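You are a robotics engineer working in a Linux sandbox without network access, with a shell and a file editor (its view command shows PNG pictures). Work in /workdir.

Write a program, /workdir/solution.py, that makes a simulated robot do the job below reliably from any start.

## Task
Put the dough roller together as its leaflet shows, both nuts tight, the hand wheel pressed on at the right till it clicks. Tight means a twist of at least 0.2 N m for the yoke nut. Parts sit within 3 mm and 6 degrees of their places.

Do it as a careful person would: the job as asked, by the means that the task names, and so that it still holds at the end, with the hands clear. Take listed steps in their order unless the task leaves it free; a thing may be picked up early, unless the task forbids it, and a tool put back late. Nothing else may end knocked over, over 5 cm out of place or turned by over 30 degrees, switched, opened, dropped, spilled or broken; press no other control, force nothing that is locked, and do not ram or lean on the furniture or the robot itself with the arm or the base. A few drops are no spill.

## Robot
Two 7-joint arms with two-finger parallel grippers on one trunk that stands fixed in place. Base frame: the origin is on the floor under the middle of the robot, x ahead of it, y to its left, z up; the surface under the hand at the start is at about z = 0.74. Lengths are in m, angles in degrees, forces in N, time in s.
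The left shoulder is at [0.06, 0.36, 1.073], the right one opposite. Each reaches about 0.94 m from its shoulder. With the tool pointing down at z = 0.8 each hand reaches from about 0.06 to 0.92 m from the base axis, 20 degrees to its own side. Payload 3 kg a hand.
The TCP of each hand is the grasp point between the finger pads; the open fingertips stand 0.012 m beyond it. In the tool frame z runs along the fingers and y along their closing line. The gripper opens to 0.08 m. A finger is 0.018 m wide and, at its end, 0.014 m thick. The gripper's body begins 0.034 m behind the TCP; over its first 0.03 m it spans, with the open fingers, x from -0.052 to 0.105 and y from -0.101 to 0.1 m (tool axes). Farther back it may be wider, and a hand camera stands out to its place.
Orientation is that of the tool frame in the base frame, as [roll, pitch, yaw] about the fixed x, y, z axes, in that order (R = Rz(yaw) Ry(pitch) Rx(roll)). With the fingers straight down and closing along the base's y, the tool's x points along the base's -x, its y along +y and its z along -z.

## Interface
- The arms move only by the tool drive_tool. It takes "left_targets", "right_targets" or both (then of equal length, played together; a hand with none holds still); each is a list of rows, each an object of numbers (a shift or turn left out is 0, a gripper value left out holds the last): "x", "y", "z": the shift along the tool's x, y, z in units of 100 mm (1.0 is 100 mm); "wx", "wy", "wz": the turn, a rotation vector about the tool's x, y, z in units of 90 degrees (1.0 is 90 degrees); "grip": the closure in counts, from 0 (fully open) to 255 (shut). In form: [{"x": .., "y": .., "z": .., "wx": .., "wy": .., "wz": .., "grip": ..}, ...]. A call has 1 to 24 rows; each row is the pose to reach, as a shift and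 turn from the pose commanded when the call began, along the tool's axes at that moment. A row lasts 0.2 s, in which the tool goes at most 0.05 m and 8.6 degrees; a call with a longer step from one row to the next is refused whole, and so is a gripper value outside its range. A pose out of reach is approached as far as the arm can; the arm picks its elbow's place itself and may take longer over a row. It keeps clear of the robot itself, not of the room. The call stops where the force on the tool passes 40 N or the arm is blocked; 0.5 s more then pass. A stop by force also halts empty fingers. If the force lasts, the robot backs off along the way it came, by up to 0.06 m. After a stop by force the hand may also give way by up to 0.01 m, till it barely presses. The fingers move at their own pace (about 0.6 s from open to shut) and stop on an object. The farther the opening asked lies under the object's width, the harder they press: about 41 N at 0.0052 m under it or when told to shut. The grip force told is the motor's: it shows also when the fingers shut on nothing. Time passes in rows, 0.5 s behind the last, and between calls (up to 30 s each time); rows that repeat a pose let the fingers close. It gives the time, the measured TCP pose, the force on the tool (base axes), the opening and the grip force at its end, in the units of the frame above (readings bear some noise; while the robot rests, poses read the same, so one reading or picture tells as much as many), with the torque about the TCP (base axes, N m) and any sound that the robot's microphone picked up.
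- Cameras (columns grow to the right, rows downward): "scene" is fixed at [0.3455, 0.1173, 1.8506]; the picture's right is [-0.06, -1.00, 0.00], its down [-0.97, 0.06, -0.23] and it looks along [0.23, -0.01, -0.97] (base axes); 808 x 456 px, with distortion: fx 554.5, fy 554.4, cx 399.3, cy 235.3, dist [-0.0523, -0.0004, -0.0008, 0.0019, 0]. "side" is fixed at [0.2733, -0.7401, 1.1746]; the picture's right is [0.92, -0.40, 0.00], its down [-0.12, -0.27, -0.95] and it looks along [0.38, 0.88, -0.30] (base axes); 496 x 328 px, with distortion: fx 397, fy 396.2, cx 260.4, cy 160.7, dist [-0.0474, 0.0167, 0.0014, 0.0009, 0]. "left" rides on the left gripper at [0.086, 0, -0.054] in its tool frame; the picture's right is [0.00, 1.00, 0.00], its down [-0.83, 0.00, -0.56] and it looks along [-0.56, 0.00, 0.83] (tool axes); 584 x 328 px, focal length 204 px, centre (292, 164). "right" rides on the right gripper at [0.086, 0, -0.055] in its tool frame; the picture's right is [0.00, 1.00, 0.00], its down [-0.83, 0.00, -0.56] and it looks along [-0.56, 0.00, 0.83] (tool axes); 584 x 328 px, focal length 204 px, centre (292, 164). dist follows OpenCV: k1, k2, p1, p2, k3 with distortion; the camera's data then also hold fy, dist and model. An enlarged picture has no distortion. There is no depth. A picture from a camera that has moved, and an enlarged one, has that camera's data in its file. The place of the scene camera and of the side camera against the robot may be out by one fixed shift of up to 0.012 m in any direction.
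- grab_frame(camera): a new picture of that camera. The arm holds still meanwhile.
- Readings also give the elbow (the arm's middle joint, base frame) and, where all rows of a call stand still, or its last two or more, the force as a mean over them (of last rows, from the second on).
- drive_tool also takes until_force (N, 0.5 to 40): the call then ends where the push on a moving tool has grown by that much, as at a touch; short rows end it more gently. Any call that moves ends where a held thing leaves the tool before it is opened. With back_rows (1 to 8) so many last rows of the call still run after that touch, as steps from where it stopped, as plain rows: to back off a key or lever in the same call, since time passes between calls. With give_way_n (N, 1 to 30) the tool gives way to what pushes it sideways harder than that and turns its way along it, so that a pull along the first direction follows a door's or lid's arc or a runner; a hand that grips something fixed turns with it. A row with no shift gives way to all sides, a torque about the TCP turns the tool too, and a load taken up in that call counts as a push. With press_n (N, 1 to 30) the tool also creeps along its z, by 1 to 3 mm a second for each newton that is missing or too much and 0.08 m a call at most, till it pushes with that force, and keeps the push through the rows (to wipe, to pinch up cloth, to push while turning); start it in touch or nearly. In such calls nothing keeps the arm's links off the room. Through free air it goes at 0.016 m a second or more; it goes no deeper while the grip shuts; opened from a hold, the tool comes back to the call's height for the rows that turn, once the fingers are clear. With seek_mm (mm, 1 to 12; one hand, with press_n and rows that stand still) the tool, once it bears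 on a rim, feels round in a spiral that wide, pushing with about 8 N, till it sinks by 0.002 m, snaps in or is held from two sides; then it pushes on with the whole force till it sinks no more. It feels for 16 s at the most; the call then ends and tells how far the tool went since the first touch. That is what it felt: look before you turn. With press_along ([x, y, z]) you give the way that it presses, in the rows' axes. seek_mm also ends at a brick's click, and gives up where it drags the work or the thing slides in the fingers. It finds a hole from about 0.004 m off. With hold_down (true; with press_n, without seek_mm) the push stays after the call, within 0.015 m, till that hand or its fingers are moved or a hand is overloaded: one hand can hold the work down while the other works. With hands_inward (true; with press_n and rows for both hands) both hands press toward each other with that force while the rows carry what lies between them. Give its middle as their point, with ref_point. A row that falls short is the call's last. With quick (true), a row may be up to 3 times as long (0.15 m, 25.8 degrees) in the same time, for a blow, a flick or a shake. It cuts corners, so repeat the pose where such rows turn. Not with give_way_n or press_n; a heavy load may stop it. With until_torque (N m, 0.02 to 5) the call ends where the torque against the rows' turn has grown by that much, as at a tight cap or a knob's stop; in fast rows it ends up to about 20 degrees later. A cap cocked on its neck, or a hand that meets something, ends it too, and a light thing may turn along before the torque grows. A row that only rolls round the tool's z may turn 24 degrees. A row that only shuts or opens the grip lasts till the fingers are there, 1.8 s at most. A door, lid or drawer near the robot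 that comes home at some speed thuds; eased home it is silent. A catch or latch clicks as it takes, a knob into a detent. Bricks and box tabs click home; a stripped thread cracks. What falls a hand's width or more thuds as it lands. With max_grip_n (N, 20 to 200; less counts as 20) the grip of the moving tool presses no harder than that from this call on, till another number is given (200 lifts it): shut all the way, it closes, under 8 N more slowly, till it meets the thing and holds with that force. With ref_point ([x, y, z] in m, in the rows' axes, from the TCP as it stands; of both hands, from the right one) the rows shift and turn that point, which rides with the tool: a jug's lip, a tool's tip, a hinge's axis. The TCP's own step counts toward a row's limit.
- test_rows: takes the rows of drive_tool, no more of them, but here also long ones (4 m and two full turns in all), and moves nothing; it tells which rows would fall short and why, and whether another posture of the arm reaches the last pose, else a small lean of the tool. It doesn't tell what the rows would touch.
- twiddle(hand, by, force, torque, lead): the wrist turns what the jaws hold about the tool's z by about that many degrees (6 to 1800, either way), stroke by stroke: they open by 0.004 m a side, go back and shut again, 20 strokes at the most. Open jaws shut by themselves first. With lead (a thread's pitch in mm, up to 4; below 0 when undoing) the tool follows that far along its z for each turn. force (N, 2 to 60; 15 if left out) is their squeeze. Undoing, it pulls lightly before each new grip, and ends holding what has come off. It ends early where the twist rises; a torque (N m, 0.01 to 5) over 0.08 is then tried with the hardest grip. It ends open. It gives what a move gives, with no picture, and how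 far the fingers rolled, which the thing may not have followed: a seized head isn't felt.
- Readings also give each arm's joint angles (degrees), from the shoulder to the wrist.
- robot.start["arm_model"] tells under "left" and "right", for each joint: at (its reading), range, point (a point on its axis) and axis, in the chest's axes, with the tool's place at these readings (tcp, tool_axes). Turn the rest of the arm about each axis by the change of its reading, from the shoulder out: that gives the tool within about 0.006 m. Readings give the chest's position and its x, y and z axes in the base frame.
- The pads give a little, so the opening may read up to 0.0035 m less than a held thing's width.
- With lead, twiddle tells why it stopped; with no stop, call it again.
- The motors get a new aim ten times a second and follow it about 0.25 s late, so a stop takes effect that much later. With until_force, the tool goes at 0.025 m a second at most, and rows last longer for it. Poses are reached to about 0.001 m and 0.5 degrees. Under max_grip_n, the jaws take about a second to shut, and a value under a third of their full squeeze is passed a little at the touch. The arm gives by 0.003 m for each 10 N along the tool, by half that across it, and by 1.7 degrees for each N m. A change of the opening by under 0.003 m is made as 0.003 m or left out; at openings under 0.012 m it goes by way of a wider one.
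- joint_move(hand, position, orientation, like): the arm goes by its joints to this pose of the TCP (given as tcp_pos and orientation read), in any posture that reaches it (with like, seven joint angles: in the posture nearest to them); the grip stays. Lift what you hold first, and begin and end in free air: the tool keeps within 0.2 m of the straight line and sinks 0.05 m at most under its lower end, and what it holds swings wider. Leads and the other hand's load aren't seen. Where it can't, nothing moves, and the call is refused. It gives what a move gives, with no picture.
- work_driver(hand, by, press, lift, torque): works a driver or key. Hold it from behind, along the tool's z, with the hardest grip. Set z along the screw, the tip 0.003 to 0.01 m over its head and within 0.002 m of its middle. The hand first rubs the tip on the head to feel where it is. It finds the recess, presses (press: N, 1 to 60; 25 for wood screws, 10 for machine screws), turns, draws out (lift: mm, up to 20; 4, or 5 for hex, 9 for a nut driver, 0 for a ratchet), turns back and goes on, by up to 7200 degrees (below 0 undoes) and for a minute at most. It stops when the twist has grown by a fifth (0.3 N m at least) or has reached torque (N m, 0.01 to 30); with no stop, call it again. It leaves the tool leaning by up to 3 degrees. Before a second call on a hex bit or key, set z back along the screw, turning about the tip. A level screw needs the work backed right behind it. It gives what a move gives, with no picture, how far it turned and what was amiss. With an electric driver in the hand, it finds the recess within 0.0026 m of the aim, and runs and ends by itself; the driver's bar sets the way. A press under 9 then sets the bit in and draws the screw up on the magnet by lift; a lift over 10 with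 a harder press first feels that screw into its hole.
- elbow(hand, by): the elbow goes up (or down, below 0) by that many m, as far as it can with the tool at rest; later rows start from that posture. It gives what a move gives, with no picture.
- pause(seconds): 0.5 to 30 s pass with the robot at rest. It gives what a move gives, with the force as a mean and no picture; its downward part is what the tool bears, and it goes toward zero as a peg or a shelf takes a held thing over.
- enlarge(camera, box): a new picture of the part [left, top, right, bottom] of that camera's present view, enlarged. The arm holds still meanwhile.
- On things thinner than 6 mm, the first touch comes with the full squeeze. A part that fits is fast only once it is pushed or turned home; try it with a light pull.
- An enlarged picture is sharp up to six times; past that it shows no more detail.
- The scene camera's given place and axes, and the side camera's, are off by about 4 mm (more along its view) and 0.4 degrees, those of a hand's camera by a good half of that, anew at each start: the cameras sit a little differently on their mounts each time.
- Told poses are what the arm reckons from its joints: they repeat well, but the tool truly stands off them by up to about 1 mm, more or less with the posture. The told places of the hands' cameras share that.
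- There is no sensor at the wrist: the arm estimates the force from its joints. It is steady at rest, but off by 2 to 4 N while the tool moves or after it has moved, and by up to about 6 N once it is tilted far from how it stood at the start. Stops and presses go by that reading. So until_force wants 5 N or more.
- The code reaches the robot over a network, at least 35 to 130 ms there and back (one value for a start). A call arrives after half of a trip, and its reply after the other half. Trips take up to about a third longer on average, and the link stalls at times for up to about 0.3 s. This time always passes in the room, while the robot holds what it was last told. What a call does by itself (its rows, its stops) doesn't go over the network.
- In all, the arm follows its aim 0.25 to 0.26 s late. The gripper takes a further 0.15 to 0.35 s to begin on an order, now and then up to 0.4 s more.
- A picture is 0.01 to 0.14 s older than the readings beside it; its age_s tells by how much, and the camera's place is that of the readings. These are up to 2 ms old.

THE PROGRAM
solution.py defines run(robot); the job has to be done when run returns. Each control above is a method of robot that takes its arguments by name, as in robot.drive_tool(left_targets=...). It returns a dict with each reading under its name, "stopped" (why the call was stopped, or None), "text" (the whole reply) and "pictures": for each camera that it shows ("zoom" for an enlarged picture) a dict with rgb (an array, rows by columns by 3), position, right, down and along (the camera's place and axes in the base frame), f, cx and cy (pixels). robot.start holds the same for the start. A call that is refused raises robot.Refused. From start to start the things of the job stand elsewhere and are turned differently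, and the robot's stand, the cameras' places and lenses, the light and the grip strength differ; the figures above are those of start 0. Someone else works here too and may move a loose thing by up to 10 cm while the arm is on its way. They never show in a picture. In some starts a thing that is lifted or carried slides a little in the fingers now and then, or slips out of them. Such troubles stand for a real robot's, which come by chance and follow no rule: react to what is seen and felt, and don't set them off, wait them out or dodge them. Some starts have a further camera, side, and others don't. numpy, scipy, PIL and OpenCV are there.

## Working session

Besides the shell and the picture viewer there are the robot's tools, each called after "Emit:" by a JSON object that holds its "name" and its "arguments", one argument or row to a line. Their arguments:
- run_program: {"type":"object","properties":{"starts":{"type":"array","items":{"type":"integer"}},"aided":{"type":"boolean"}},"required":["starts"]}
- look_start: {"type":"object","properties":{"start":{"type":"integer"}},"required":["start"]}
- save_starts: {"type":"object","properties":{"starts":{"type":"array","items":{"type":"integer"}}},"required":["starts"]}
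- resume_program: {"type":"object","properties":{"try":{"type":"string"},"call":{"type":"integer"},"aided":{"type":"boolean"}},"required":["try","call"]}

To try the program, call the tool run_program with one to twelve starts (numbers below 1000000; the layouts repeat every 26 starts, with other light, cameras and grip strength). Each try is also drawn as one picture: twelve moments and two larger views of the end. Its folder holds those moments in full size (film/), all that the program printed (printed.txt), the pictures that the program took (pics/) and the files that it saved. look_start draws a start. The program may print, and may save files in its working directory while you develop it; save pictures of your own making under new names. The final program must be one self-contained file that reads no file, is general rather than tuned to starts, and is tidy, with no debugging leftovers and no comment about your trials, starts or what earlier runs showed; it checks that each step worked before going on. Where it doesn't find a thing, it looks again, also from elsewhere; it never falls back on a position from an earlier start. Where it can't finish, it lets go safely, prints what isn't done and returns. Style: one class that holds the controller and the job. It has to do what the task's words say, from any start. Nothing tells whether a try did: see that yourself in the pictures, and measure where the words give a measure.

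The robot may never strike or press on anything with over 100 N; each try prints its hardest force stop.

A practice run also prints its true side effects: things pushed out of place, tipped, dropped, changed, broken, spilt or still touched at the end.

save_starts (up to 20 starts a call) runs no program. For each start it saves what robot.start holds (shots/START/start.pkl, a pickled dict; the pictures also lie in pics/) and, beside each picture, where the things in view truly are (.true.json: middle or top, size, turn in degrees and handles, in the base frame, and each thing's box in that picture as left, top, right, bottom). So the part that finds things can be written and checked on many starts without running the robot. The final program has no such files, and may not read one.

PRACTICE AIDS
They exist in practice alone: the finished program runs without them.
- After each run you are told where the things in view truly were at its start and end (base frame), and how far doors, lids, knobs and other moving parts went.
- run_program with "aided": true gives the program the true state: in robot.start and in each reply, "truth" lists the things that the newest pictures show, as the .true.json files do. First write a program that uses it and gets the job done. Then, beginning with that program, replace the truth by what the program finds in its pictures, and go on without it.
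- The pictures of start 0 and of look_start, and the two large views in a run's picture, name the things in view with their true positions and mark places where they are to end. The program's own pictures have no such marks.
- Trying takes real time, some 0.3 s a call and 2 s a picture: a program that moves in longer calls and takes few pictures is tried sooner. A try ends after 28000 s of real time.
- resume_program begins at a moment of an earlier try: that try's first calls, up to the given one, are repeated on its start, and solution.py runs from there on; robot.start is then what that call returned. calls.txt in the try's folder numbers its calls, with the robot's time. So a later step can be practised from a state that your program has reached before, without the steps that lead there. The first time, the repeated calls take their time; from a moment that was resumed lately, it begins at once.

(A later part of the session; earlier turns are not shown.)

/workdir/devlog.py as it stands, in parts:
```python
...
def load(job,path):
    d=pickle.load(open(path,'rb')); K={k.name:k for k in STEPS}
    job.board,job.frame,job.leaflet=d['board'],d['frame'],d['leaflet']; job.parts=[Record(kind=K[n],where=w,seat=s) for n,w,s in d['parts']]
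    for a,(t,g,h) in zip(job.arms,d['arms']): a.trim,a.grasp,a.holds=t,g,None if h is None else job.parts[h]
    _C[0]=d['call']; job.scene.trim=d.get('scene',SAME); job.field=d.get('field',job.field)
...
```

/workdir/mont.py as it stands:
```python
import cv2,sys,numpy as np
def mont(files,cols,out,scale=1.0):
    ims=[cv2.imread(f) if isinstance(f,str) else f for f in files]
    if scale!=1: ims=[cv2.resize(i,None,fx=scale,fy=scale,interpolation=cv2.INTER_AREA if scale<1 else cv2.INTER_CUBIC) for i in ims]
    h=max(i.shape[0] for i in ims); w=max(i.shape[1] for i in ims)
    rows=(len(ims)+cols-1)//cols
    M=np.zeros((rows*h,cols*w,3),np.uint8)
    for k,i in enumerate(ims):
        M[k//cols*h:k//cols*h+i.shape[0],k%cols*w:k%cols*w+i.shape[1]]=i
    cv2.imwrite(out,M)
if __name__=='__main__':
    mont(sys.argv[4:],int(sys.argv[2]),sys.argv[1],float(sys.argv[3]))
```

```bash
cd /workdir; cat src/f4_work.py; cat devlog.py; cat ed.py
```

```text
    # -- handling

    def locate(self, camera, item):
        """Measure a part that is thought to lie in front of a camera; False if it is not there."""
        what, others = item.kind, self.sight_blocks(item)
        picture = self.picture(camera, item.where[:3, 3], what.shape.radius + 25)
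        flat = rest_of(what, item.where)[2, :3] @ item.where[2, :3] > 0.998
        slack = (3, 0.7, 4, 4) if what is WHEEL else FLAT if flat else LOOSE
        turned = [pose(item.where[:3, 3], (turn(Z, angle) @ item.where)[:3, :3]) for angle in (0, -8, 8)]
        matches = scan(picture, what.shape, turned, 12, max(0.9, what.shape.radius / 60))
        seen = best_twin([picture], refit([picture], what, [item.where, *distinct(matches, 3, 2.5)], slack, others), slack, others)
        seen = clearly_better(seen, recognise(picture, what, item.where, self.level_at, others))
        if convincing(picture, seen):
            item.where = seen.where
        return item.where is seen.where

    def forget(self, item):
        self.parts = [other for other in self.parts if other is not item]

    def review(self):
        """Look at everything again after something did not go as planned."""
        self.find_frame()
        for item in self.loose():
            if not self.locate(self.scene, item):
                self.forget(item)
        self.find_parts()
        self.mirages = []

    def take(self, move):
        """Grasp a part from above and lift it; False if the fingers did not find it as they should."""
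        arm, item = move.arm, move.item
        tool = item.where @ move.grasp
        self.drive(arm, [backed_off(tool, HOVER - 20)])
        if self.feel(arm, tool, 5) < 3:
            self.grip(arm, 0)
            if -2.5 - move.grasps.play < self.width(arm) - move.width < 1.5:
                arm.holds, arm.grasp, arm.width = item, inv(item.where) @ self.tool(arm), self.width(arm)
                arm.grasp[:3, 3] += arm.grasp[:3, 1] * (arm.grasp[:3, 1] @ (move.grasp - arm.grasp)[:3, 3])
                if not move.grasps.lifts or self.feel(arm, shift(z=30) @ self.tool(arm), 5, 16) < 10:
                    return self.holding(arm)
                self.feel(arm, tool)
                arm.holds = None
            self.grip(arm, move.opening)
        self.drive(arm, [backed_off(self.tool(arm), HOVER)], 20)
        return False

    def holding(self, arm):
        """Whether the part is still between the fingers; one that slipped out is forgotten."""
        if arm.holds and self.width(arm) < 0.4 * arm.width:
            self.forget(arm.holds)
            arm.holds = None
        return bool(arm.holds)

    def let_go(self, arm, opened=False):
        if not opened:
            self.grip(arm, self.width(arm) + RELEASE + 1)
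        arm.holds = None
        self.drive(arm, [backed_off(self.tool(arm), HOVER)], 20)

    def set_down(self, move):
        """Lay the held part on the board, or drag it there."""
        arm, item = move.arm, move.item
        tool = move.goal @ arm.grasp
        if not move.grasps.lifts:
            self.feel(arm, tool, 4, 20)
        elif not self.travel(arm, shift(z=45) @ tool) or self.feel(arm, shift(z=-2) @ tool, 3, 7) > 12:
            return False
        if not self.holding(arm):
            return False
        item.where = settled(item.kind, self.tool(arm) @ inv(arm.grasp), self.board[2, 3])
        self.let_go(arm)
        return self.locate(arm, item)

    def sight(self, arm):
        """Measure the held part, which may have slid, and the frame in the same pictures."""
        what, tool, others = arm.holds.kind, self.tool(arm), self.bodies()
        held = tool @ inv(arm.grasp)
        close, wide = self.picture(arm, held[:3, 3] - Z * 8, what.shape.radius + 18), self.picture(arm)
        slid = [tool @ shift(x, 0, z) @ turn(Y, angle) @ inv(arm.grasp)
                for x, z, angle in product((0, -5, 5), (0, 5, 10, -5), (0, -9, 9))]
        seen = clearly_better(refit([close], what, [held], (0.7, 0.7, 1.5, 1.5), others),
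                              refit([close], what, slid, (2, 2, 4, 4), others))
        frame = self.follow_frame([close, wide], [*others[1:], (what.shape, seen.where)])
        if seen.share > 0.2:
            arm.grasp = inv(seen.where) @ tool
        return seen.share > 0.2 and frame

    def follow_frame(self, pictures, others):
        """Fit the frame, which may have been nudged, in a hand camera's pictures; False if it is gone."""
        seen = clearly_better(*(refit(pictures, FRAME, [self.frame], (slack, 0.7, 0.1, slack / 2), others, reaches)
                                for slack, reaches in ((1.5, (3, 1.5, 0.8)), (5, (10, 5, 3, 1.5, 0.8)))))
        if seen.share > 0.2:
            self.frame = seen.where
        return seen.share > 0.2 or seen.evidence > -15

    def on_way(self, move, distance, offset=(0, 0, 0)):
        """The part's pose this far short of its seat."""
        return self.frame @ pose(move.item.kind.way * distance + offset) @ move.seat

    def insert(self, move):
        """Line the held part up with its guides and slide it in as far as it goes lightly."""
        arm, what = move.arm, move.item.kind
        clear = max(0, STUD_Z + 8 - height_range(what.shape, move.seat)[0])
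        if not (self.travel(arm, shift(z=clear) @ self.on_way(move, 28 * (what is WHEEL)) @ arm.grasp)
                and self.holding(arm) and self.sight(arm)):
            return False
        depth = move.lift or -1.0
        for offset in OFFSETS @ (Y, np.cross(what.way, Y)):
            if self.feel(arm, self.on_way(move, what.entry + 6) @ arm.grasp, 5) > 3 or not (self.holding(arm) and self.sight(arm)):
                break
            self.drive(arm, [self.on_way(move, what.entry + 3, offset) @ arm.grasp])
            left = self.feel(arm, self.on_way(move, max(depth, what.entry - 7), offset) @ arm.grasp, 2)
            if left < 3 and depth < what.entry - 7:
                left = self.feel(arm, self.on_way(move, depth, offset) @ arm.grasp, 3)
            short = (inv(self.frame @ move.seat) @ self.tool(arm) @ inv(arm.grasp))[:3, 3]
            if norm(short) < max(depth + 3, what.stop) and self.holding(arm):
                return True
            self.drive(arm, [pose(self.frame[:3, :3] @ what.way * (what.entry + 6 - norm(short))) @ self.tool(arm)], 10)
        return False

    def screw(self, arm):
        """Spin a nut down and tighten it; the fingers end open."""
        for _ in range(9):
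            reply = self.call("twiddle", hand=arm.name, by=1800, lead=1.0, force=25, torque=0.4)
            arm.aim = self.tool(arm)
            if reply["stopped"]:
                return "twist" in reply["stopped"] or "too hard" in reply["stopped"]
        return False

    def press(self, arm, most):
        """Push along the stub, a little harder each time, till the wheel clicks or so many N are reached."""
        way, rest = -self.frame[:3, 0], self.force(arm)
        for _ in range(24):
            if "snap" in self.sounds or (rest - self.force(arm)) @ way > most:
                break
            self.drive(arm, [pose(way * 1.3) @ arm.aim], settle=False)
        return "snap" in self.sounds

    def push_hub(self, item):
        """Press a wheel that hangs on the stub straight home with the shut fingertips."""
        ground, points = self.ground(), hand_points(0)
        out = max(0, apply(inv(self.frame @ WHEEL.seats[0]), item.where[:3, 3])[0])
        tools = self.frame @ WHEEL.seats[0] @ shift(out + RIM_X) @ hub_pushes()
        costs = [crowding(ground, apply(tool, points[points[:, 2] < -8]))[0] for tool in tools]
        costs = np.array([strain(arm, tools, ground) + costs for arm in self.arms])
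        for side, index in np.transpose(np.unravel_index(costs.argsort(None)[:6], costs.shape)):
            arm, start = self.arms[side], pose(self.frame[:3, 0] * 7) @ tools[index]
            if np.isfinite(costs[side, index]) and self.travel(arm, backed_off(start, HOVER), 0):
                if self.feel(arm, start, 5) < 3:
                    self.drive(arm, [pose(self.frame[:3, 0]) @ tools[index]], 3)
                    self.press(arm, 34)
                self.drive(arm, [start, backed_off(start, HOVER)], 15)
                break
        return "snap" in self.sounds

    def screw_again(self, move):
        arm, tool = move.arm, move.item.where @ move.grasp
        tight = self.travel(arm, backed_off(tool, HOVER), move.opening) and self.feel(arm, tool, 5) < 3 and self.screw(arm)
        self.drive(arm, [backed_off(self.tool(arm), HOVER)], 20)
        return tight

    def check_seat(self, move):
        """How far from its seat a part that was let go is, in the frame's axes; None if it does not show."""
        item, what = move.item, move.item.kind
        for arm in chain([move.arm], islice(self.viewpoints(self.on_way(move, 0)[:3, 3], 220), 3)):
            picture = self.picture(arm, self.on_way(move, what.entry / 3)[:3, 3], what.shape.radius + 40)
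            self.follow_frame([picture], [*self.bodies(item)[1:], (what.shape, self.on_way(move, 0))])
            guesses = [self.on_way(move, distance) for distance in np.arange(0, what.entry + 8, 3)]
            seen = refit([picture], what, guesses, (1, 1, 1.5, 1.5), self.bodies(item))
            if what is WHEEL:
                seen = best_twin([picture], seen, (1, 1, 1.5, 1.5), self.bodies(item))
            item.where = seen.where
            miss = apply(inv(self.frame), seen.where[:3, 3]) - move.seat[:3, 3]
            if seen.share > 0.2 and norm(miss) < SEATED or seen.share > 0.3 and what.stop:
                return miss
        return miss if seen.share > 0.3 else None

    def fasten(self, move):
        """Finish with a part that is in its guides, let go of it, and check that it sits."""
        arm, item, what = move.arm, move.item, move.item.kind
        fast = self.screw(arm) if what is NUT else self.press(arm, 20) if what is WHEEL else True
        self.let_go(arm, what is NUT)
        for _ in range(4):
            miss = self.check_seat(move)
            if miss is None:
                self.forget(item)
            elif fast and norm(miss) < SEATED + (what is WHEEL):
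                item.seat = move.seat
            elif what.stop and norm(np.cross(miss, what.way)) < 3.5:
                fast = self.push_hub(item) if what is WHEEL else self.screw_again(move)
                continue
            return item.seat is not None
        raise RuntimeError(f"the {what.name} does not go fast")

    def deliver(self, move):
        """Bring the held part to its goal; where that fails, look round and try another."""
        arm = move.arm
        for attempt in range(5):
            if move.seat is None and self.set_down(move):
                return True
            if move.seat is not None and self.insert(move):
                return self.fasten(move)
            if not self.holding(arm):
                return False
            self.review()
            move = self.plan_held(move, attempt)
        raise RuntimeError(f"the {arm.holds.kind.name} could not be put anywhere")

    def carry_out(self, move):
        """Look at a part from close by and make the move, unless it needs planning anew."""
        arm, item = move.arm, move.item
        planned = item.where @ move.grasp
        if not self.travel(arm, backed_off(planned, HOVER), move.opening):
            self.setbacks.append((arm, planned))
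            return False
        if not self.locate(arm, item):
            self.forget(item)
            self.mirages.append((item.kind, item.where[:3, 3]))
            self.setbacks.append((arm, planned))
            return False
        tool = item.where @ move.grasp
        way = hand_way(tool, move.width, move.opening - move.width)
        if np.greater(gap(planned, tool), (10, 12)).any() or headroom(self.ground(item), way)[0] < 0:
            return True
        if not self.take(move):
            self.setbacks.append((arm, tool))
            return False
        return self.deliver(move)

    # -- the leaflet's steps

    def to_do(self, what):
        return len(what.seats) - sum(item.kind is what and item.seat is not None for item in self.parts)

    def mount(self, what):
        """Put all parts of one kind on the frame."""
        dead_ends, self.sounds = 0, ""
        for _ in range(12 * len(what.seats)):
            move = self.plan([item for item in self.loose() if item.kind is what])
            dead_ends = 0 if move else dead_ends + 1
            if dead_ends > 3:
                break
            if not (move and self.carry_out(move)):
                self.review()
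            if not self.to_do(what):
                return
        raise RuntimeError(f"a {what.name} could not be fitted")

    def withdraw(self):
        """Lay down what is still held and take the hands away."""
        for arm in self.arms:
            if self.holding(arm):
                self.drive(arm, route(arm, self.tool(arm), arm.holds.where @ arm.grasp, self.ground(), self.carried(arm))[:-1])
                self.feel(arm, shift(z=-2) @ arm.holds.where @ arm.grasp)
                self.let_go(arm)
        self.make_way(None)

    def run(self):
        try:
            for arm in self.arms:
                self.calibrate(arm)
            self.find_board()
            self.find_leaflet()
            self.find_frame()
            self.align_scene()
            self.find_parts()
            for what in STEPS:
                self.mount(what)
        except (RuntimeError, self.robot.Refused) as trouble:
            print(f"Stopped: {trouble}. Not fitted:", ", ".join(f"{self.to_do(what)} x {what.name}" for what in filter(self.to_do, STEPS)))
        else:
            print("The dough roller is put together.")
        self.withdraw()


def run(robot):
    DoughRollerJob(robot).run()
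import pickle, time, traceback, warnings
warnings.filterwarnings('ignore',message='Gimbal')
np.set_printoptions(precision=2,suppress=True,linewidth=220)
_LOG=open('log.txt','w'); _N=[0]; _J=[None]; _D=[0]; _C=[0]
def log(*a): print(*a,file=_LOG); _LOG.flush()
def brief(T): return '(%.1f %.1f %.1f | %s)'%(*T[:3,3],' '.join('%.1f'%a for a in Rotation.from_matrix(T[:3,:3]).as_euler('xyz',degrees=True)))
def draw(pic,items,others=()):
    im=pic.rgb[...,::-1].copy()
    for k,(body,where) in enumerate(items):
        _,px,_,_=edge_pixels(pic,body,where,[*others,*pic.fingers])
        for u,v in px:
            if 0<=u<im.shape[1]-1 and 0<=v<im.shape[0]-1: im[int(round(v)),int(round(u))]=[(0,255,0),(255,255,0),(255,0,255)][k%3]
    return im
_refit=refit; QUIET=[0]; _STACK=['']
_SH={id(k.shape):k.name for k in [FRAME,*STEPS]}; _SH[id(CHOCKS)]='chocks'
def refit(pictures,what,guesses,slack,others=(),*a,**k):
    r=_refit(pictures,what,guesses,slack,others,*a,**k)
    if not QUIET[0] and _STACK[-1] not in('search','recognise'):
        _N[0]+=1; w=r.where
        log(' '*_D[0]+'  fit%03d p%d %s %.2f/%.0f %s d'%(_N[0],getattr(pictures[0],'n',0),what.name,r.share,r.evidence,brief(w)),step_of(inv(guesses[0])@w),'n%d'%len(guesses))
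        pickle.dump(dict(pics=[getattr(p,'n',0) for p in pictures],what=what.name,guesses=guesses,slack=slack,others=[(_SH.get(id(b)),T) for b,T in others],where=w),open('fit%03d.pkl'%_N[0],'wb'))
    return r
_recognise=recognise
def recognise(picture,what,rough,level_at,others):
    _STACK.append('recognise'); r=_recognise(picture,what,rough,level_at,others); _STACK.pop()
    if not QUIET[0]:
        _N[0]+=1; log(' '*_D[0]+'  rec%03d p%d %s %.2f/%.0f %s'%(_N[0],getattr(picture,'n',0),what.name,r.share,r.evidence,brief(r.where)))
        pickle.dump(dict(pics=[getattr(picture,'n',0)],what=what.name,guesses=[rough],slack=FLAT,others=[(_SH.get(id(b)),T) for b,T in others],where=r.where),open('fit%03d.pkl'%_N[0],'wb'))
    return r
_picture=DoughRollerJob.picture
def _p(self,camera,*a,**k):
    p=_picture(self,camera,*a,**k); p.n=_C[0]
    if not QUIET[0]: pickle.dump(dict(png=cv2.imencode('.jpg',p.rgb,[cv2.IMWRITE_JPEG_QUALITY,95])[1],view=p.view,f=p.f,centre=p.centre,hand=None if camera is self.scene else (self.width(camera),self.tool(camera))),open('p%04d.pkl'%p.n,'wb'))
    return p
DoughRollerJob.picture=_p
def _short(x):
    if isinstance(x,np.ndarray): return brief(x) if x.shape==(4,4) else str(x)
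    if isinstance(x,Record):
        if hasattr(x,'goal'): return '<move %s %s cost %.1f lift %.1f w %.0f/%.0f grasp %s to %s>'%(x.item.kind.name,x.arm.name,x.cost,x.lift,x.width,getattr(x,'opening',0),brief(x.grasp),brief(x.goal) if x.seat is None else 'S'+brief(x.seat))
        if hasattr(x,'kind'): return '<%s %s>'%(x.kind.name,brief(x.where))
        return getattr(x,'name','rec')
    if isinstance(x,(list,tuple)): return '['+', '.join(map(_short,x[:3]))+(' ..%d'%len(x) if len(x)>3 else '')+']'
    return '%.2f'%x if isinstance(x,float) else str(x)
EVENTS=[]
def _trace(name,entry=True,args=True):
    f=getattr(DoughRollerJob,name)
    def g(self,*a,**k):
        _J[0]=self
        if name=='plan' and not QUIET[0]: dump(self,'state%04d.pkl'%_C[0])
        if entry: log(' '*_D[0]+'> %s #%d t%.0f'%(name,_C[0],self.reading['time']),*(map(_short,a) if args else ()))
        _D[0]+=1; t=time.process_time(); _STACK.append(name)
        try: r=f(self,*a,**k)
        finally: _D[0]-=1; _STACK.pop()
        if r is False or name=='review' or (name=='plan' and r is None): EVENTS.append('%s#%d'%(name,_C[0]))
        if (entry and r is not True and r is not None) or r is False or name=='plan': log(' '*_D[0]+'< %s'%name,'FAILED' if r is False else _short(r),'cpu %.1f'%(time.process_time()-t),*([] if entry else map(_short,a)))
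        return r
    setattr(DoughRollerJob,name,g)
_call=DoughRollerJob.call
def _logged(self,control,**k):
    _C[0]+=1; r=_call(self,control,**k)
    extra=[l for l in r['text'].split('\n') if l and not l.startswith(('stops so far','hardest press','left_','right_','chest','time','left joints','right joints','every row','stopped'))] if control not in('enlarge','grab_frame') else []
    h=k.get('hand') or ('left' if 'left_targets' in k else 'right')
    if extra or r.get('stopped'): log(' '*_D[0]+'  !',_C[0],control,h,(r.get('stopped') or '')[:110],' / '.join(extra)[:200])
    if control in('drive_tool','twiddle','pause') and (len(k)>1 or control!='drive_tool' or 'grip' in k[h+'_targets'][0] or _STACK[-1]=='press'):
        log(' '*_D[0]+'  .',_C[0],k.get('until_force',''),brief(tool_of(r,h)),'F',r[h+'_wrist_force'],'T',r[h+'_torque'],'w %.1f'%(r[h+'_width']*1000))
    return r
DoughRollerJob.call=_logged
for _n in 'calibrate find_board find_leaflet find_frame align_scene find_parts plan plan_held locate review withdraw'.split(): _trace(_n)
for _n in 'take insert sight screw press push_hub check_seat set_down search'.split(): _trace(_n,True,False)
for _n in 'travel'.split(): _trace(_n,False)
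_feel=DoughRollerJob.feel
def _f(self,arm,goal,*a,**k):
    r=_feel(self,arm,goal,*a,**k); log(' '*_D[0]+'  feel left %.1f'%r,self.frame[:3,:3].T@(goal-self.tool(arm))[:3,3],wrist_check(self,arm)); return r
START=[None]
def wrist_check(job,arm):
    st=START[0]; m=st['arm_model'][arm.name]; T=SAME; c=np.array(st['chest position'])*1000
    for k,(p,a,q0,q1) in enumerate(zip(m['point'],m['axis'],m['at'],job.reading[arm.name+'_joint angles'])):
        p=np.array(p)*1000+c
        if k==5: W,A=apply(T,p),T[:3,:3]@a
        T=T@pose(p)@turn(a,q1-q0)@pose(-p)
    P=posture(arm,job.tool(arm)); d=unit(P.balls[3]-P.balls[0]); A=A*np.sign(A@d)
    return 'wrist err %s %s bend %.0f str %.0f'%((W-15*A-P.balls[0]).round(),(W+90*A-P.balls[3]).round(),P.bend,P.stretch)+' Q %s %s'%(arm.name,job.reading[arm.name+'_joint angles'])
DoughRollerJob.feel=_f
def dump(job,name):
    pickle.dump(dict(board=job.board,frame=job.frame,leaflet=job.leaflet,scene=job.scene.trim,field=job.field,parts=[(p.kind.name,p.where,p.seat) for p in job.parts],arms=[(a.trim,a.grasp,None if a.holds is None else [p is a.holds for p in job.parts].index(True)) for a in job.arms],call=_C[0]),open(name,'wb'))
def load(job,path):
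    d=pickle.load(open(path,'rb')); K={k.name:k for k in STEPS}
    job.board,job.frame,job.leaflet=d['board'],d['frame'],d['leaflet']; job.parts=[Record(kind=K[n],where=w,seat=s) for n,w,s in d['parts']]
    for a,(t,g,h) in zip(job.arms,d['arms']): a.trim,a.grasp,a.holds=t,g,None if h is None else job.parts[h]
    _C[0]=d['call']; job.scene.trim=d.get('scene',SAME); job.field=d.get('field',job.field)
def resume(robot,folder,call):
    START[0]=pickle.load(open(folder+'/start.pkl','rb')); job=DoughRollerJob(Record(start=START[0])); job.robot=robot; load(job,folder+'/state%04d.pkl'%call)
    job.call('pause',seconds=0.5)
    for a in job.arms: a.aim=job.tool(a)
    return job
def run(robot):
    pickle.dump({k:v for k,v in robot.start.items() if k!='truth'},open('start.pkl','wb'))
    START[0]=robot.start; job=DoughRollerJob(robot); t=time.time()
    try: job.run()
    except Exception: log(traceback.format_exc()); print(traceback.format_exc()[-600:])
    print('calls',_C[0],'sim %.0f real %.0f cpu %.0f'%(job.reading['time'],time.time()-t,time.process_time()),' '.join(EVENTS[:25]))
def sub(f,a,b):
    f='/workdir/'+f; s=open(f).read(); assert s.count(a)==1,(f,s.count(a),a); open(f,'w').write(s.replace(a,b,1))
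def between(f,a,b,new):
    f='/workdir/'+f; s=open(f).read(); i=s.index(a); j=s.index(b,i+1) if b else len(s); open(f,'w').write(s[:i]+new+s[j:])
```

```bash
cd /workdir; tail -c +5950 runs/027_start10/printed.txt | cut -c1-170 | head -30; cat x9.py; cat x10.py | tail -30; cut -c1-220 runs/026_start10/printed.txt | head -60
```

```text
97.6, 156.4, 27.2, 44.3, 5.3] [0.0311, 0.1608, 1.3299]  []
cross    t940.0 (434.2 212.8 899.3 | 163.8 0.1 128.4) [136.6, 22.1, -103.9, 160.1, 17.5, 20.8, -35.0] [0.0421, 0.233, 1.3729]  []
cross    t942.5 (453.2 123.9 899.2 | 168.4 -0.1 69.0) [133.1, -0.4, -102.7, 152.7, -8.7, 16.0, -72.6] [0.133, 0.32, 1.389]  []
cross    t944.6 (471.7 33.8 899.4 | 173.1 0.0 9.2) [148.7, -27.1, -113.2, 134.0, -35.6, 35.1, -109.3] [0.2471, 0.385, 1.339]  []
cross    t946.8 (490.5 -55.6 899.8 | 177.7 -0.2 -50.5) [162.8, -47.5, -112.4, 113.0, -50.8, 57.4, -155.4] [0.3249, 0.362, 1.263]  []
cross    t948.1 (499.2 -96.6 900.2 | 179.7 0.0 -77.6) [163.8, -81.9, -91.2, 102.3, -82.1, 87.1, -171.8] [0.384, 0.3682, 1.1158]  []
  up     t949.0 (499.1 -96.1 900.3 | 179.7 0.0 -77.4) [163.7, -80.8, -92.0, 102.4, -81.1, 86.1, -171.8] [0.3832, 0.3689, 1.121]  []
home     t951.2 (465.2 4.7 953.6 | 179.7 -0.2 -24.9) [143.9, -74.4, -85.0, 121.9, -74.1, 85.5, -118.9] [0.3531, 0.472, 1.1651]  []
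home     t953.4 (428.9 117.3 1014.0 | 179.6 -0.1 34.8) [119.7, -69.8, -72.0, 137.6, -63.6, 86.3, -65.5] [0.2709, 0.5709, 1.206]  []
home     t955.7 (390.1 231.7 1074.3 | 179.9 0.1 94.8) [93.0, -70.4, -55.1, 146.9, -50.7, 90.7, -18.8] [0.1419, 0.6379, 1.2229]  []
home     t957.8 (384.7 344.3 1135.2 | -179.9 -0.1 154.6) [69.6, -68.5, -44.4, 143.9, -40.7, 95.6, 19.8] [0.019, 0.6348, 1.244]  []
home     t959.4 (328.8 417.0 1173.5 | 179.7 0.1 -167.7) [51.4, -72.7, -35.0, 144.3, -34.4, 102.5, 43.6] [-0.0791, 0.61, 1.2321]  []
  up     t961.3 (329.1 416.8 1174.0 | -180.0 0.0 -168.1) [-1.9, -53.3, -6.8, 147.4, -5.5, 85.8, 6.4] [-0.145, 0.3629, 1.3269]  []
def run(robot):
    job=resume(robot,'/workdir/runs/025_start10',430); arm=job.arms[0]; n=arm.name
    def show(tag,r=None,truth=False):
        r=job.reading; t=''
        if truth:
            q=job.call('enlarge',camera='left',box=[0,0,584,328])
            t=[(x['centre'],x.get('yaw')) for x in q.get('truth',[]) if x['name']=='yoke nut' and x['centre'][0]>0.7]
        print('%-8s t%.0f'%(tag,r['time']),brief(job.tool(arm)),'F',r[n+'_wrist_force'],'T',r[n+'_torque'],'w%.1f'%job.width(arm),'q7',r[n+'_joint angles'][6],r.get('stopped') or '',r.get('heard') or '',t)
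    show('start',truth=True)
    q7=lambda: job.reading[n+'_joint angles'][6]
    def roll(by,step,**o):
        k=int(np.ceil(abs(by)/step)); ok=True
        poses=[arm.aim@turn(Z,by*(i+1)/k) for i in range(k)]
        while poses:
            b,poses=poses[:20],poses[20:]
            r=job.call('drive_tool',left_targets=rows_for(arm.aim,b),**o)
            if r['stopped']: arm.aim=job.tool(arm); return False
            arm.aim=b[-1]
        return True
    centre=job.tool(arm)[:3,3].copy()
    for k in range(3):
        roll(-(100-q7())/(3-k),12); show('back')
    job.drive(arm,[shift(z=-1)@arm.aim],settle=False); show('press',truth=True)
    for k in range(3):
        roll((q7()+195)/(3-k),12); show('fwd',truth=True)
    a=arm.aim
    job.drive(arm,[shift(z=3.5)@a],settle=False); show('pull',truth=True)
    job.drive(arm,[a],settle=False); show('down')
    for k in range(12):
        job.grip(arm,40)
        roll(-(100-q7()),23); 
        arm.aim=pose(arm.aim[:3,3],arm.aim[:3,:3]); job.drive(arm,[shift(z=-0.8)@arm.aim],settle=False); show('open')
        job.grip(arm,0); show('shut')
        ok=roll(q7()+195,12,until_torque=0.35); show('stroke',truth=True)
        if not ok: break
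    for k in range(3):
        roll(20,4,until_torque=0.35); show('more',truth=True)
    job.grip(arm,40); show('open',truth=True)
def run(robot):
    job=resume(robot,'/workdir/runs/025_start10',430); arm=job.arms[0]; n=arm.name
    def show(tag,truth=False):
        r=job.reading; t=''
        extra=[l for l in r['text'].split('\n') if l and not l.startswith(('stops so far','hardest press','left_','right_','chest','time','left joints','right joints','every row','stopped'))]
        if truth:
            q=job.call('enlarge',camera='left',box=[0,0,584,328])
            t=[(x['centre'],x.get('yaw')) for x in q.get('truth',[]) if x['name'] in('yoke nut','roller frame') and x['centre'][0]>0.65]
        print('%-8s t%.0f'%(tag,r['time']),brief(job.tool(arm)),'F',r[n+'_wrist_force'],'w%.1f'%job.width(arm),r.get('stopped') or '',r.get('heard') or '',t,extra)
    show('start',True); a=job.tool(arm)
    for off in ((0,0),(-1,-0.5),(1.5,0.5),(-3,-3)):
        job.drive(arm,[shift(z=6)@job.tool(arm),shift(*off,6)@a])
        job.feel(arm,shift(*off,-6)@a,2); show('touch',True)
        job.call('drive_tool',left_targets=[{}]*2,press_n=8,seek_mm=4); arm.aim=job.tool(arm); show('seek',True)
    # elbow trials
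    job.drive(arm,[shift(z=60)@job.tool(arm)])
    def el(tag):
        r=job.reading; print('%-8s t%.1f'%(tag,r['time']),brief(job.tool(arm)),r[n+'_joint angles'],r[n+'_elbow'],r.get('stopped') or '',[l for l in r['text'].split('\n') if 'elbow' in l and not l.startswith(('left_','right_'))])
    def up():
        job.call('elbow',hand=n,by=0.2); el('  up')
    el('here'); up(); up()
    for name,goal in (('home',arm.home),('in',arm.perches[-1]),('far',pose((620,480,900))@turn(Z,-100)@DOWN),('in',arm.perches[-1]),('near',pose((400,380,900))@turn(Z,60)@turn(X,25)@DOWN),('cross',pose((500,-100,900))@turn(Z,100)@DOWN),('home',arm.home)):
        way=in_steps(arm.aim,route(arm,job.tool(arm),goal,job.ground(),hand_points(30)),45)
        for k in range(0,len(way),8):
            job.drive(arm,way[k:k+8]); el(name)
        up()
start    t860 (736.1 35.9 897.0 | 179.5 -0.5 4.8) F [-0.1, 1.7, -0.8] T [-0.11, -0.02, 0.0] w26.2 q7 -137.4   [([0.734, 0.036, 0.89], 22.0)]
back     t862 (736.4 36.3 897.4 | 179.6 -0.1 83.6) F [2.1, 0.3, 1.3] T [-0.02, 0.19, -0.15] w26.2 q7 -63.7   
back     t864 (735.9 35.7 898.5 | -179.9 0.7 166.0) F [0.4, 1.2, 3.6] T [-0.05, 0.14, -0.06] w26.2 q7 12.8   
back     t866 (735.7 35.7 898.5 | -179.5 -0.1 -107.1) F [-0.2, 1.9, 2.5] T [-0.18, -0.01, 0.02] w26.2 q7 93.6   
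press    t867 (735.8 35.7 898.5 | -179.5 -0.1 -107.2) F [-0.8, 1.6, 4.1] T [-0.2, 0.0, 0.03] w26.2 q7 93.5   [([0.737, 0.037, 0.891], -90.0)]
fwd      t869 (734.7 35.7 895.5 | -179.8 0.3 156.9) F [-3.4, 1.9, 1.7] T [0.2, -0.11, 0.0] w26.2 q7 4.5   [([0.735, 0.035, 0.888], 171.0)]
fwd      t871 (735.1 35.7 895.3 | 179.9 0.0 56.6) F [-4.1, 2.5, 0.9] T [0.03, 0.11, -0.11] w26.2 q7 -88.7   [([0.735, 0.035, 0.888], 71.0)]
fwd      t874 (735.2 35.3 895.1 | 179.9 -0.3 -49.8) F [-3.8, 0.0, 0.4] T [-0.04, -0.02, -0.01] w26.2 q7 -188.7   [([0.735, 0.035, 0.887], -35.0)]
pull     t875 (735.2 35.3 895.1 | 179.9 -0.3 -49.8) F [-1.1, -1.7, -7.8] T [-0.1, -0.01, -0.05] w26.2 q7 -188.7   [([0.735, 0.035, 0.887], -35.0)]
down     t875 (735.2 35.3 895.1 | 180.0 -0.3 -49.8) F [-3.6, 0.0, -0.8] T [-0.06, 0.08, -0.06] w26.2 q7 -188.7   
open     t881 (736.4 35.4 895.5 | -179.3 0.0 -120.7) F [0.4, 1.7, 1.6] T [-0.1, 0.06, -0.02] w40.2 q7 80.8   
shut     t882 (735.3 36.1 895.4 | -179.5 0.0 -120.7) F [-2.8, 3.3, 1.2] T [-0.03, 0.22, -0.07] w26.7 q7 80.8   
stroke   t888 (734.5 35.8 894.7 | 179.8 -0.2 -37.0) F [-6.1, 0.3, -1.7] T [-0.03, 0.21, 0.02] w26.7 q7 -176.7   [([0.735, 0.035, 0.887], 47.0)]
open     t894 (736.1 35.7 894.8 | -179.4 0.0 -119.4) F [-0.3, -0.1, 0.9] T [-0.07, -0.04, -0.02] w39.7 q7 82.1   
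shut     t895 (735.6 36.0 894.7 | -179.5 0.0 -119.4) F [-1.9, 1.2, 1.1] T [0.1, 0.03, -0.02] w26.2 q7 82.1   
stroke   t900 (734.4 35.6 894.0 | 179.8 -0.1 -36.7) F [-8.9, 2.4, 0.8] T [0.02, -0.07, -0.01] w26.2 q7 -176.5   [([0.735, 0.035, 0.886], 129.0)]
open     t906 (736.0 35.4 893.9 | -179.5 -0.2 -120.2) F [0.4, 1.0, -0.1] T [-0.05, -0.05, 0.01] w40.2 q7 81.2   
shut     t907 (735.3 35.7 893.8 | -179.7 -0.2 -120.2) F [-1.3, 2.2, 0.1] T [-0.07, 0.13, -0.04] w26.2 q7 81.2   
stroke   t913 (734.6 35.7 892.9 | 180.0 -0.2 -36.4) F [-6.4, 1.8, -0.8] T [-0.07, 0.25, -0.02] w26.2 q7 -176.1   [([0.735, 0.035, 0.885], -142.0)]
open     t919 (735.8 35.8 892.5 | -179.4 -0.2 -119.7) F [0.4, 0.5, 0.9] T [0.04, 0.18, -0.04] w40.2 q7 81.5   
shut     t920 (735.5 36.0 892.4 | -179.4 -0.2 -119.8) F [-1.0, 1.3, 1.9] T [0.08, 0.2, -0.08] w26.5 q7 81.5   
stroke   t926 (735.2 35.4 892.0 | 179.8 -0.4 -36.8) F [-3.3, -0.5, 0.3] T [-0.17, 0.09, 0.09] w26.2 q7 -176.4   [([0.735, 0.035, 0.884], -54.0)]
open     t932 (735.8 35.5 892.0 | -179.3 0.0 -119.7) F [-0.3, 0.7, 0.4] T [-0.1, 0.02, -0.01] w40.2 q7 81.7   
shut     t933 (735.3 35.8 891.9 | -179.4 0.0 -119.8) F [-2.0, 1.7, 1.0] T [0.0, 0.08, -0.07] w26.7 q7 81.7   
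stroke   t939 (735.6 35.1 891.3 | 179.9 -0.5 -36.7) F [-4.2, -0.2, -0.3] T [-0.07, -0.03, 0.09] w26.2 q7 -176.4   [([0.735, 0.035, 0.883], 36.0)]
open     t945 (736.1 35.7 891.0 | -179.5 -0.4 -119.7) F [0.1, 0.1, 0.8] T [-0.04, 0.08, 0.02] w40.2 q7 81.5   
shut     t946 (735.6 36.0 891.0 | -179.6 -0.4 -119.7) F [-2.6, 1.3, 0.6] T [0.06, 0.07, -0.04] w26.7 q7 81.4   
stroke   t952 (735.5 34.8 890.4 | 180.0 -0.3 -36.4) F [-4.1, -0.3, 1.2] T [0.01, -0.01, -0.06] w26.2 q7 -176.0   [([0.735, 0.035, 0.883], 126.0)]
open     t957 (736.2 35.3 890.2 | -179.4 -0.1 -120.3) F [0.2, -0.6, 0.1] T [-0.03, 0.02, -0.11] w40.2 q7 81.0   
shut     t958 (735.5 35.6 890.2 | -179.5 -0.2 -120.3) F [-2.2, 1.1, 1.1] T [-0.03, 0.19, -0.04] w26.5 q7 81.0   
stroke   t964 (735.7 35.1 889.7 | 179.9 -0.5 -36.6) F [-2.6, -0.8, 1.1] T [0.0, 0.11, -0.02] w26.2 q7 -176.2   [([0.735, 0.035, 0.882], -143.0)]
open     t970 (736.2 35.7 889.7 | -179.2 0.0 -119.8) F [1.1, 0.4, 1.2] T [0.02, 0.01, 0.03] w40.2 q7 81.6   
shut     t971 (735.8 36.2 889.3 | -179.7 0.0 -119.7) F [-1.1, 2.9, 0.8] T [0.04, 0.18, 0.02] w26.5 q7 81.6   
stroke   t972 (736.1 35.7 889.4 | -179.7 0.2 -153.8) F [0.9, 1.1, -1.1] T [-0.14, 0.07, 0.09] w26.2 q7 50.1 stopped in row 5 (left hand): the torque grew by the amount asked; the commanded pose is now the measured one  [
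more     t973 (736.2 35.6 889.4 | -179.9 0.2 -159.6) F [1.3, 0.3, 0.4] T [0.05, 0.07, -0.11] w26.2 q7 44.8 stopped in row 3 (left hand): the torque grew by the amount asked; the commanded pose is now the measured one  [(
more     t974 (736.2 35.6 889.5 | 180.0 0.2 -159.9) F [0.8, 1.2, -0.1] T [-0.16, 0.03, 0.06] w26.2 q7 44.6 stopped in row 2 (left hand): the torque grew by the amount asked; the commanded pose is now the measured one  [(
more     t976 (736.1 35.2 889.4 | -180.0 0.1 -179.9) F [1.1, 0.8, 0.0] T [-0.1, 0.0, 0.03] w26.2 q7 26.1   [([0.735, 0.035, 0.882], -170.0)]
open     t977 (736.1 35.2 889.4 | -180.0 0.2 -179.9) F [1.2, 1.0, -0.1] T [-0.09, 0.03, 0.03] w40.2 q7 26.1   [([0.735, 0.035, 0.882], -170.0)]
```

```bash
cd /workdir; cat off.py; cat lg.py; python3 - <<'E'
import pickle
s=pickle.load(open('runs/025_start10/start.pkl','rb'))
for k,v in s['arm_model']['left'].items(): print(k,v)
print(s['arm_model']['right']['range'], s['arm_model']['right']['axis'])
print([k for k in s])
E
```

```text
import glob,pickle,time,json,sys,os
for _f in sorted(glob.glob('/workdir/src/[a-e]*_*.py')): exec(compile(open(_f).read(),_f,'exec'))
exec(compile(''.join(open(f).read() for f in sorted(glob.glob('/workdir/src/f*.py'))),'job','exec'))
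os.makedirs('/workdir/tmp',exist_ok=True); _cwd=os.getcwd(); os.chdir('/workdir/tmp')
exec(open('/workdir/devlog.py').read()); os.chdir(_cwd); QUIET[0]=1
sys.path.insert(0,'/workdir')
from mont import mont
KN={'roller frame':FRAME,'bronze bearing':BEARING,'drive roller':DRIVE,'blue spacer':SPACER,'pressure roller':PRESSURE,'roller yoke':YOKE,'yoke nut':NUT,'dough chute':CHUTE,'hand wheel':WHEEL}
K={k.name:k for k in [FRAME,*STEPS,LEAFLET]}
def job_for(s,state=None):
    job=DoughRollerJob(Record(start=pickle.load(open(f'/workdir/shots/{s}/start.pkl','rb'))))
    job.in_reach=lambda *a:True
    if state: load(job,state)
    return job
def folder(run): return glob.glob('/workdir/runs/%s'%run if 'start' in run else '/workdir/runs/%s_*'%run)[0]
def job_at(run,call):
    job=DoughRollerJob(Record(start=pickle.load(open(folder(run)+'/start.pkl','rb')))); job.in_reach=lambda *a:True; job.make_way=lambda a:None
    load(job,folder(run)+'/state%04d.pkl'%call); return job
def pic(run,n):
    p=pickle.load(open(folder(run)+'/p%04d.pkl'%n,'rb')); rgb=cv2.imdecode(p['png'],1); h=p['hand']
    return Record(rgb=rgb,view=p['view'],f=p['f'],centre=p['centre'],fingers=[] if h is None else [(finger_shape(h[0]),h[1]),(HOUSING,h[1])],slopes=slopes(rgb),n=n)
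def fitrec(run,n):
    d=pickle.load(open(folder(run)+'/fit%03d.pkl'%n,'rb'))
    return Record(pics=[pic(run,k) for k in d['pics']],what=K[d['what']],guesses=d['guesses'],slack=d['slack'],others=[(CHOCKS if n=='chocks' else K[n].shape,T) for n,T in d['others'] if n],where=d['where'])
short=_short
import sys,glob,re
# lg.py RUN : condensed log
f=glob.glob('/workdir/runs/%s*/log.txt'%sys.argv[1])[0]; L=open(f).read().split('\n')
out=[];ctx=[]
for i,l in enumerate(L):
    s=l.strip(); d=len(l)-len(l.lstrip())
    if s.startswith('< plan'): out.append('\n'+re.sub(r'grasp \(.*?\) ','',s[7:])[:75]+' #'+last)
    elif s.startswith('> plan'): last=re.search(r'#(\d+)',s).group(1)
    elif 'FAILED' in s or s.startswith('> review'): out.append('**'+s[2:22]+'**')
    elif s.startswith('!') and 'changed by as much' not in s and not re.search(r'(left|right)  (stops so|hardest)',s): out.append('!'+s[2:120])
    elif s.startswith('feel left'): out.append('f'+s.split()[2])
    elif s.startswith('>'):
        n=s.split()[1]
        if n in('locate','sight','check_seat') and 'scene' not in s:
            F=[]
            for m in L[i+1:]:
                if not m.strip().startswith(('fit','rec')): break
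                F.append(re.search(r' (\S+/\S+) ',m).group(1)); lastm=m
            if n=='locate': out.append('L'+F[1])
            elif n=='sight': out.append('S'+F[0]+('|'+F[1] if abs(float(F[1].split('/')[1])-float(F[0].split('/')[1]))>5 else '')+',F'+F[2].split('/')[0])
            elif F: out.append('C'+F[-1]+lastm[lastm.index(' d [')+2:][:19]+']')
print(' '.join(out))
at [14.85, -4.29, 4.83, 115.44, 0.38, 68.87, 19.52]
range [[-164.0, 164.0], [-99.0, 99.0], [-164.0, 164.0], [6.0, 174.0], [-164.0, 164.0], [-33.0, 179.0], [-209.0, 119.0]]
point [[0.06, 0.36, 0.0], [0.06, 0.36, 0.0], [0.0372, 0.3661, 0.3151], [0.1146, 0.3383, 0.3213], [0.48, 0.2082, 0.2596], [0.48, 0.2082, 0.2596], [0.5629, 0.1788, 0.1525]]
axis [[0.0, 0.0, -1.0], [0.2562, 0.9666, 0.0], [0.0722, -0.0191, -0.9972], [0.3365, 0.9417, 0.0063], [-0.8789, 0.3117, 0.3611], [0.3342, 0.9425, 0.0001], [0.0005, -0.0003, 1.0]]
slides [False, False, False, False, False, False, False]
tcp [0.5629, 0.1788, 0.0525]
tool_axes [[-1.0, 0.0001, 0.0005], [0.0001, 1.0, 0.0003], [-0.0005, 0.0003, -1.0]]
[[-164.0, 164.0], [-99.0, 99.0], [-164.0, 164.0], [6.0, 174.0], [-164.0, 164.0], [-33.0, 179.0], [-209.0, 119.0]] [[0.0, 0.0, 1.0], [-0.0267, 0.9996, 0.0], [-0.1699, -0.0045, 0.9855], [-0.0958, 0.9953, -0.0119], [0.8514, 0.0757, -0.519], [-0.0877, 0.9962, 0.0015], [0.0002, 0.0016, -1.0]]
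['stopped', 'text', 'time', 'left_tcp_pos', 'left_orientation', 'left_wrist_force', 'left_torque', 'left_width', 'left_grasp_force', 'left_joint angles', 'left_elbow', 'right_tcp_pos', 'right_orientation', 'right_wrist_force', 'right_torque', 'right_width', 'right_grasp_force', 'right_joint angles', 'right_elbow', 'chest position', 'chest axes', 'pictures', 'arm_model']
```

```bash
cd /workdir; grep -h "test_rows" runs/02[05]_*/log.txt | grep -i "short" | sed 's/^ *! [0-9]* //' | cut -c1-230 | awk '{c[$0]++} END{for(k in c) print c[k],k}' | sort -rn | head -50; grep -c "test_rows" runs/025_*/log.txt
```

```text
2 test_rows right  right hand would fall short: row 23, 24 (row 23: the arm would meet the other arm; short by 0.058 m and 2.0 degrees; no clear posture reaches the last pose from here; it does with the tool turned by [
2 test_rows right  right hand would fall short: row 23, 24 (row 23: the arm would meet the other arm; short by 0.057 m and 2.0 degrees; no clear posture reaches the last pose from here; it does with the tool turned by [
2 test_rows right  right hand would fall short: row 18, 19, 20, 21, 22 (row 18: the arm would meet the other arm; short by 0.017 m and 2.0 degrees; no clear posture reaches the last pose from here; it does with the tool
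2 test_rows right  right hand would fall short: row 18, 19, 20, 21, 22 (row 18: the arm would meet the other arm; short by 0.009 m and 1.0 degrees; no clear posture reaches the last pose from here; it does with the tool
2 test_rows left  left hand would fall short: row 22, 23, 24 (row 22: joint 1 at its end (1 is at the shoulder); short by 0.007 m and 2.0 degrees; another posture of the arm reaches the last pose)
1 test_rows right  right hand would fall short: row 9 (row 9: the arm would meet the robot's body; short by 0.05 m and 21.0 degrees; another posture of the arm reaches the last pose)
1 test_rows right  right hand would fall short: row 9 (row 9: the arm would meet the robot's body; short by 0.036 m and 13.0 degrees; another posture of the arm reaches the last pose)
1 test_rows right  right hand would fall short: row 8, 9, 10, 11, 12 (row 8: the arm would meet the robot's body; short by 0.004 m and 2.0 degrees; another posture of the arm reaches the last pose)
1 test_rows right  right hand would fall short: row 8, 9, 10 (row 8: the arm would meet the other arm; short by 0.019 m and 7.0 degrees; another posture of the arm reaches the last pose)
1 test_rows right  right hand would fall short: row 21, 22, 23, 24 (row 21: the arm would meet the other arm; short by 0.022 m and 21.0 degrees; no clear posture reaches the last pose from here; it does with the tool tu
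1 test_rows right  right hand would fall short: row 18, 19, 20, 21, 22, 23, 24 (row 18: the arm would meet the other arm; short by 0.016 m and 12.0 degrees; no clear posture reaches the last pose from here; it does with
1 test_rows right  right hand would fall short: row 16, 17 (row 16: the arm would meet the other arm; short by 0.03 m and 6.0 degrees; no clear posture reaches the last pose from here; it does with the tool turned by [1
1 test_rows left  left hand would fall short: row 6, 7 (row 6: the arm is stretched; short by 0.013 m and 24.0 degrees; another posture of the arm reaches the last pose)
1 test_rows left  left hand would fall short: row 5, 6, 7, 8 (row 5: the arm is stretched; short by 0.005 m and 18.0 degrees; another posture of the arm reaches the last pose)
1 test_rows left  left hand would fall short: row 4, 5, 6, 7, 8, 9, 10, 11, 12, 13, 14, 15, 16, 17, 18, 19, 20, 21, 22, 23, 24 (row 4: joint 1 at its end (1 is at the shoulder); short by 0.01 m and 2.0 degrees; another
1 test_rows left  left hand would fall short: row 23, 24 (row 23: the arm would meet the other arm; short by 0.03 m and 6.0 degrees; no clear posture reaches the last pose from here; it does with the tool turned by [-4
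1 test_rows left  left hand would fall short: row 22, 23, 24 (row 22: the arm would meet the other arm; short by 0.008 m and 9.0 degrees; no clear posture reaches the last pose from here; it does with the tool turned b
1 test_rows left  left hand would fall short: row 21, 22, 23, 24 (row 21: the arm would meet the other arm; short by 0.019 m and 1.0 degrees; no clear posture reaches the last pose from here)
1 test_rows left  left hand would fall short: row 18, 19, 20, 21 (row 18: the arm is stretched; short by 0.007 m and 3.0 degrees; another posture of the arm reaches the last pose)
1 test_rows left  left hand would fall short: row 12, 13, 14, 15, 16, 17, 18, 19, 20 (row 12: the arm is stretched; short by 0.008 m and 3.0 degrees; another posture of the arm reaches the last pose)
runs/025_start0/log.txt:0
runs/025_start1/log.txt:0
runs/025_start10/log.txt:1
runs/025_start11/log.txt:0
runs/025_start12/log.txt:0
runs/025_start3/log.txt:5
runs/025_start4/log.txt:1
runs/025_start5/log.txt:1
runs/025_start6/log.txt:6
runs/025_start7/log.txt:1
runs/025_start8/log.txt:5
runs/025_start9/log.txt:2
```

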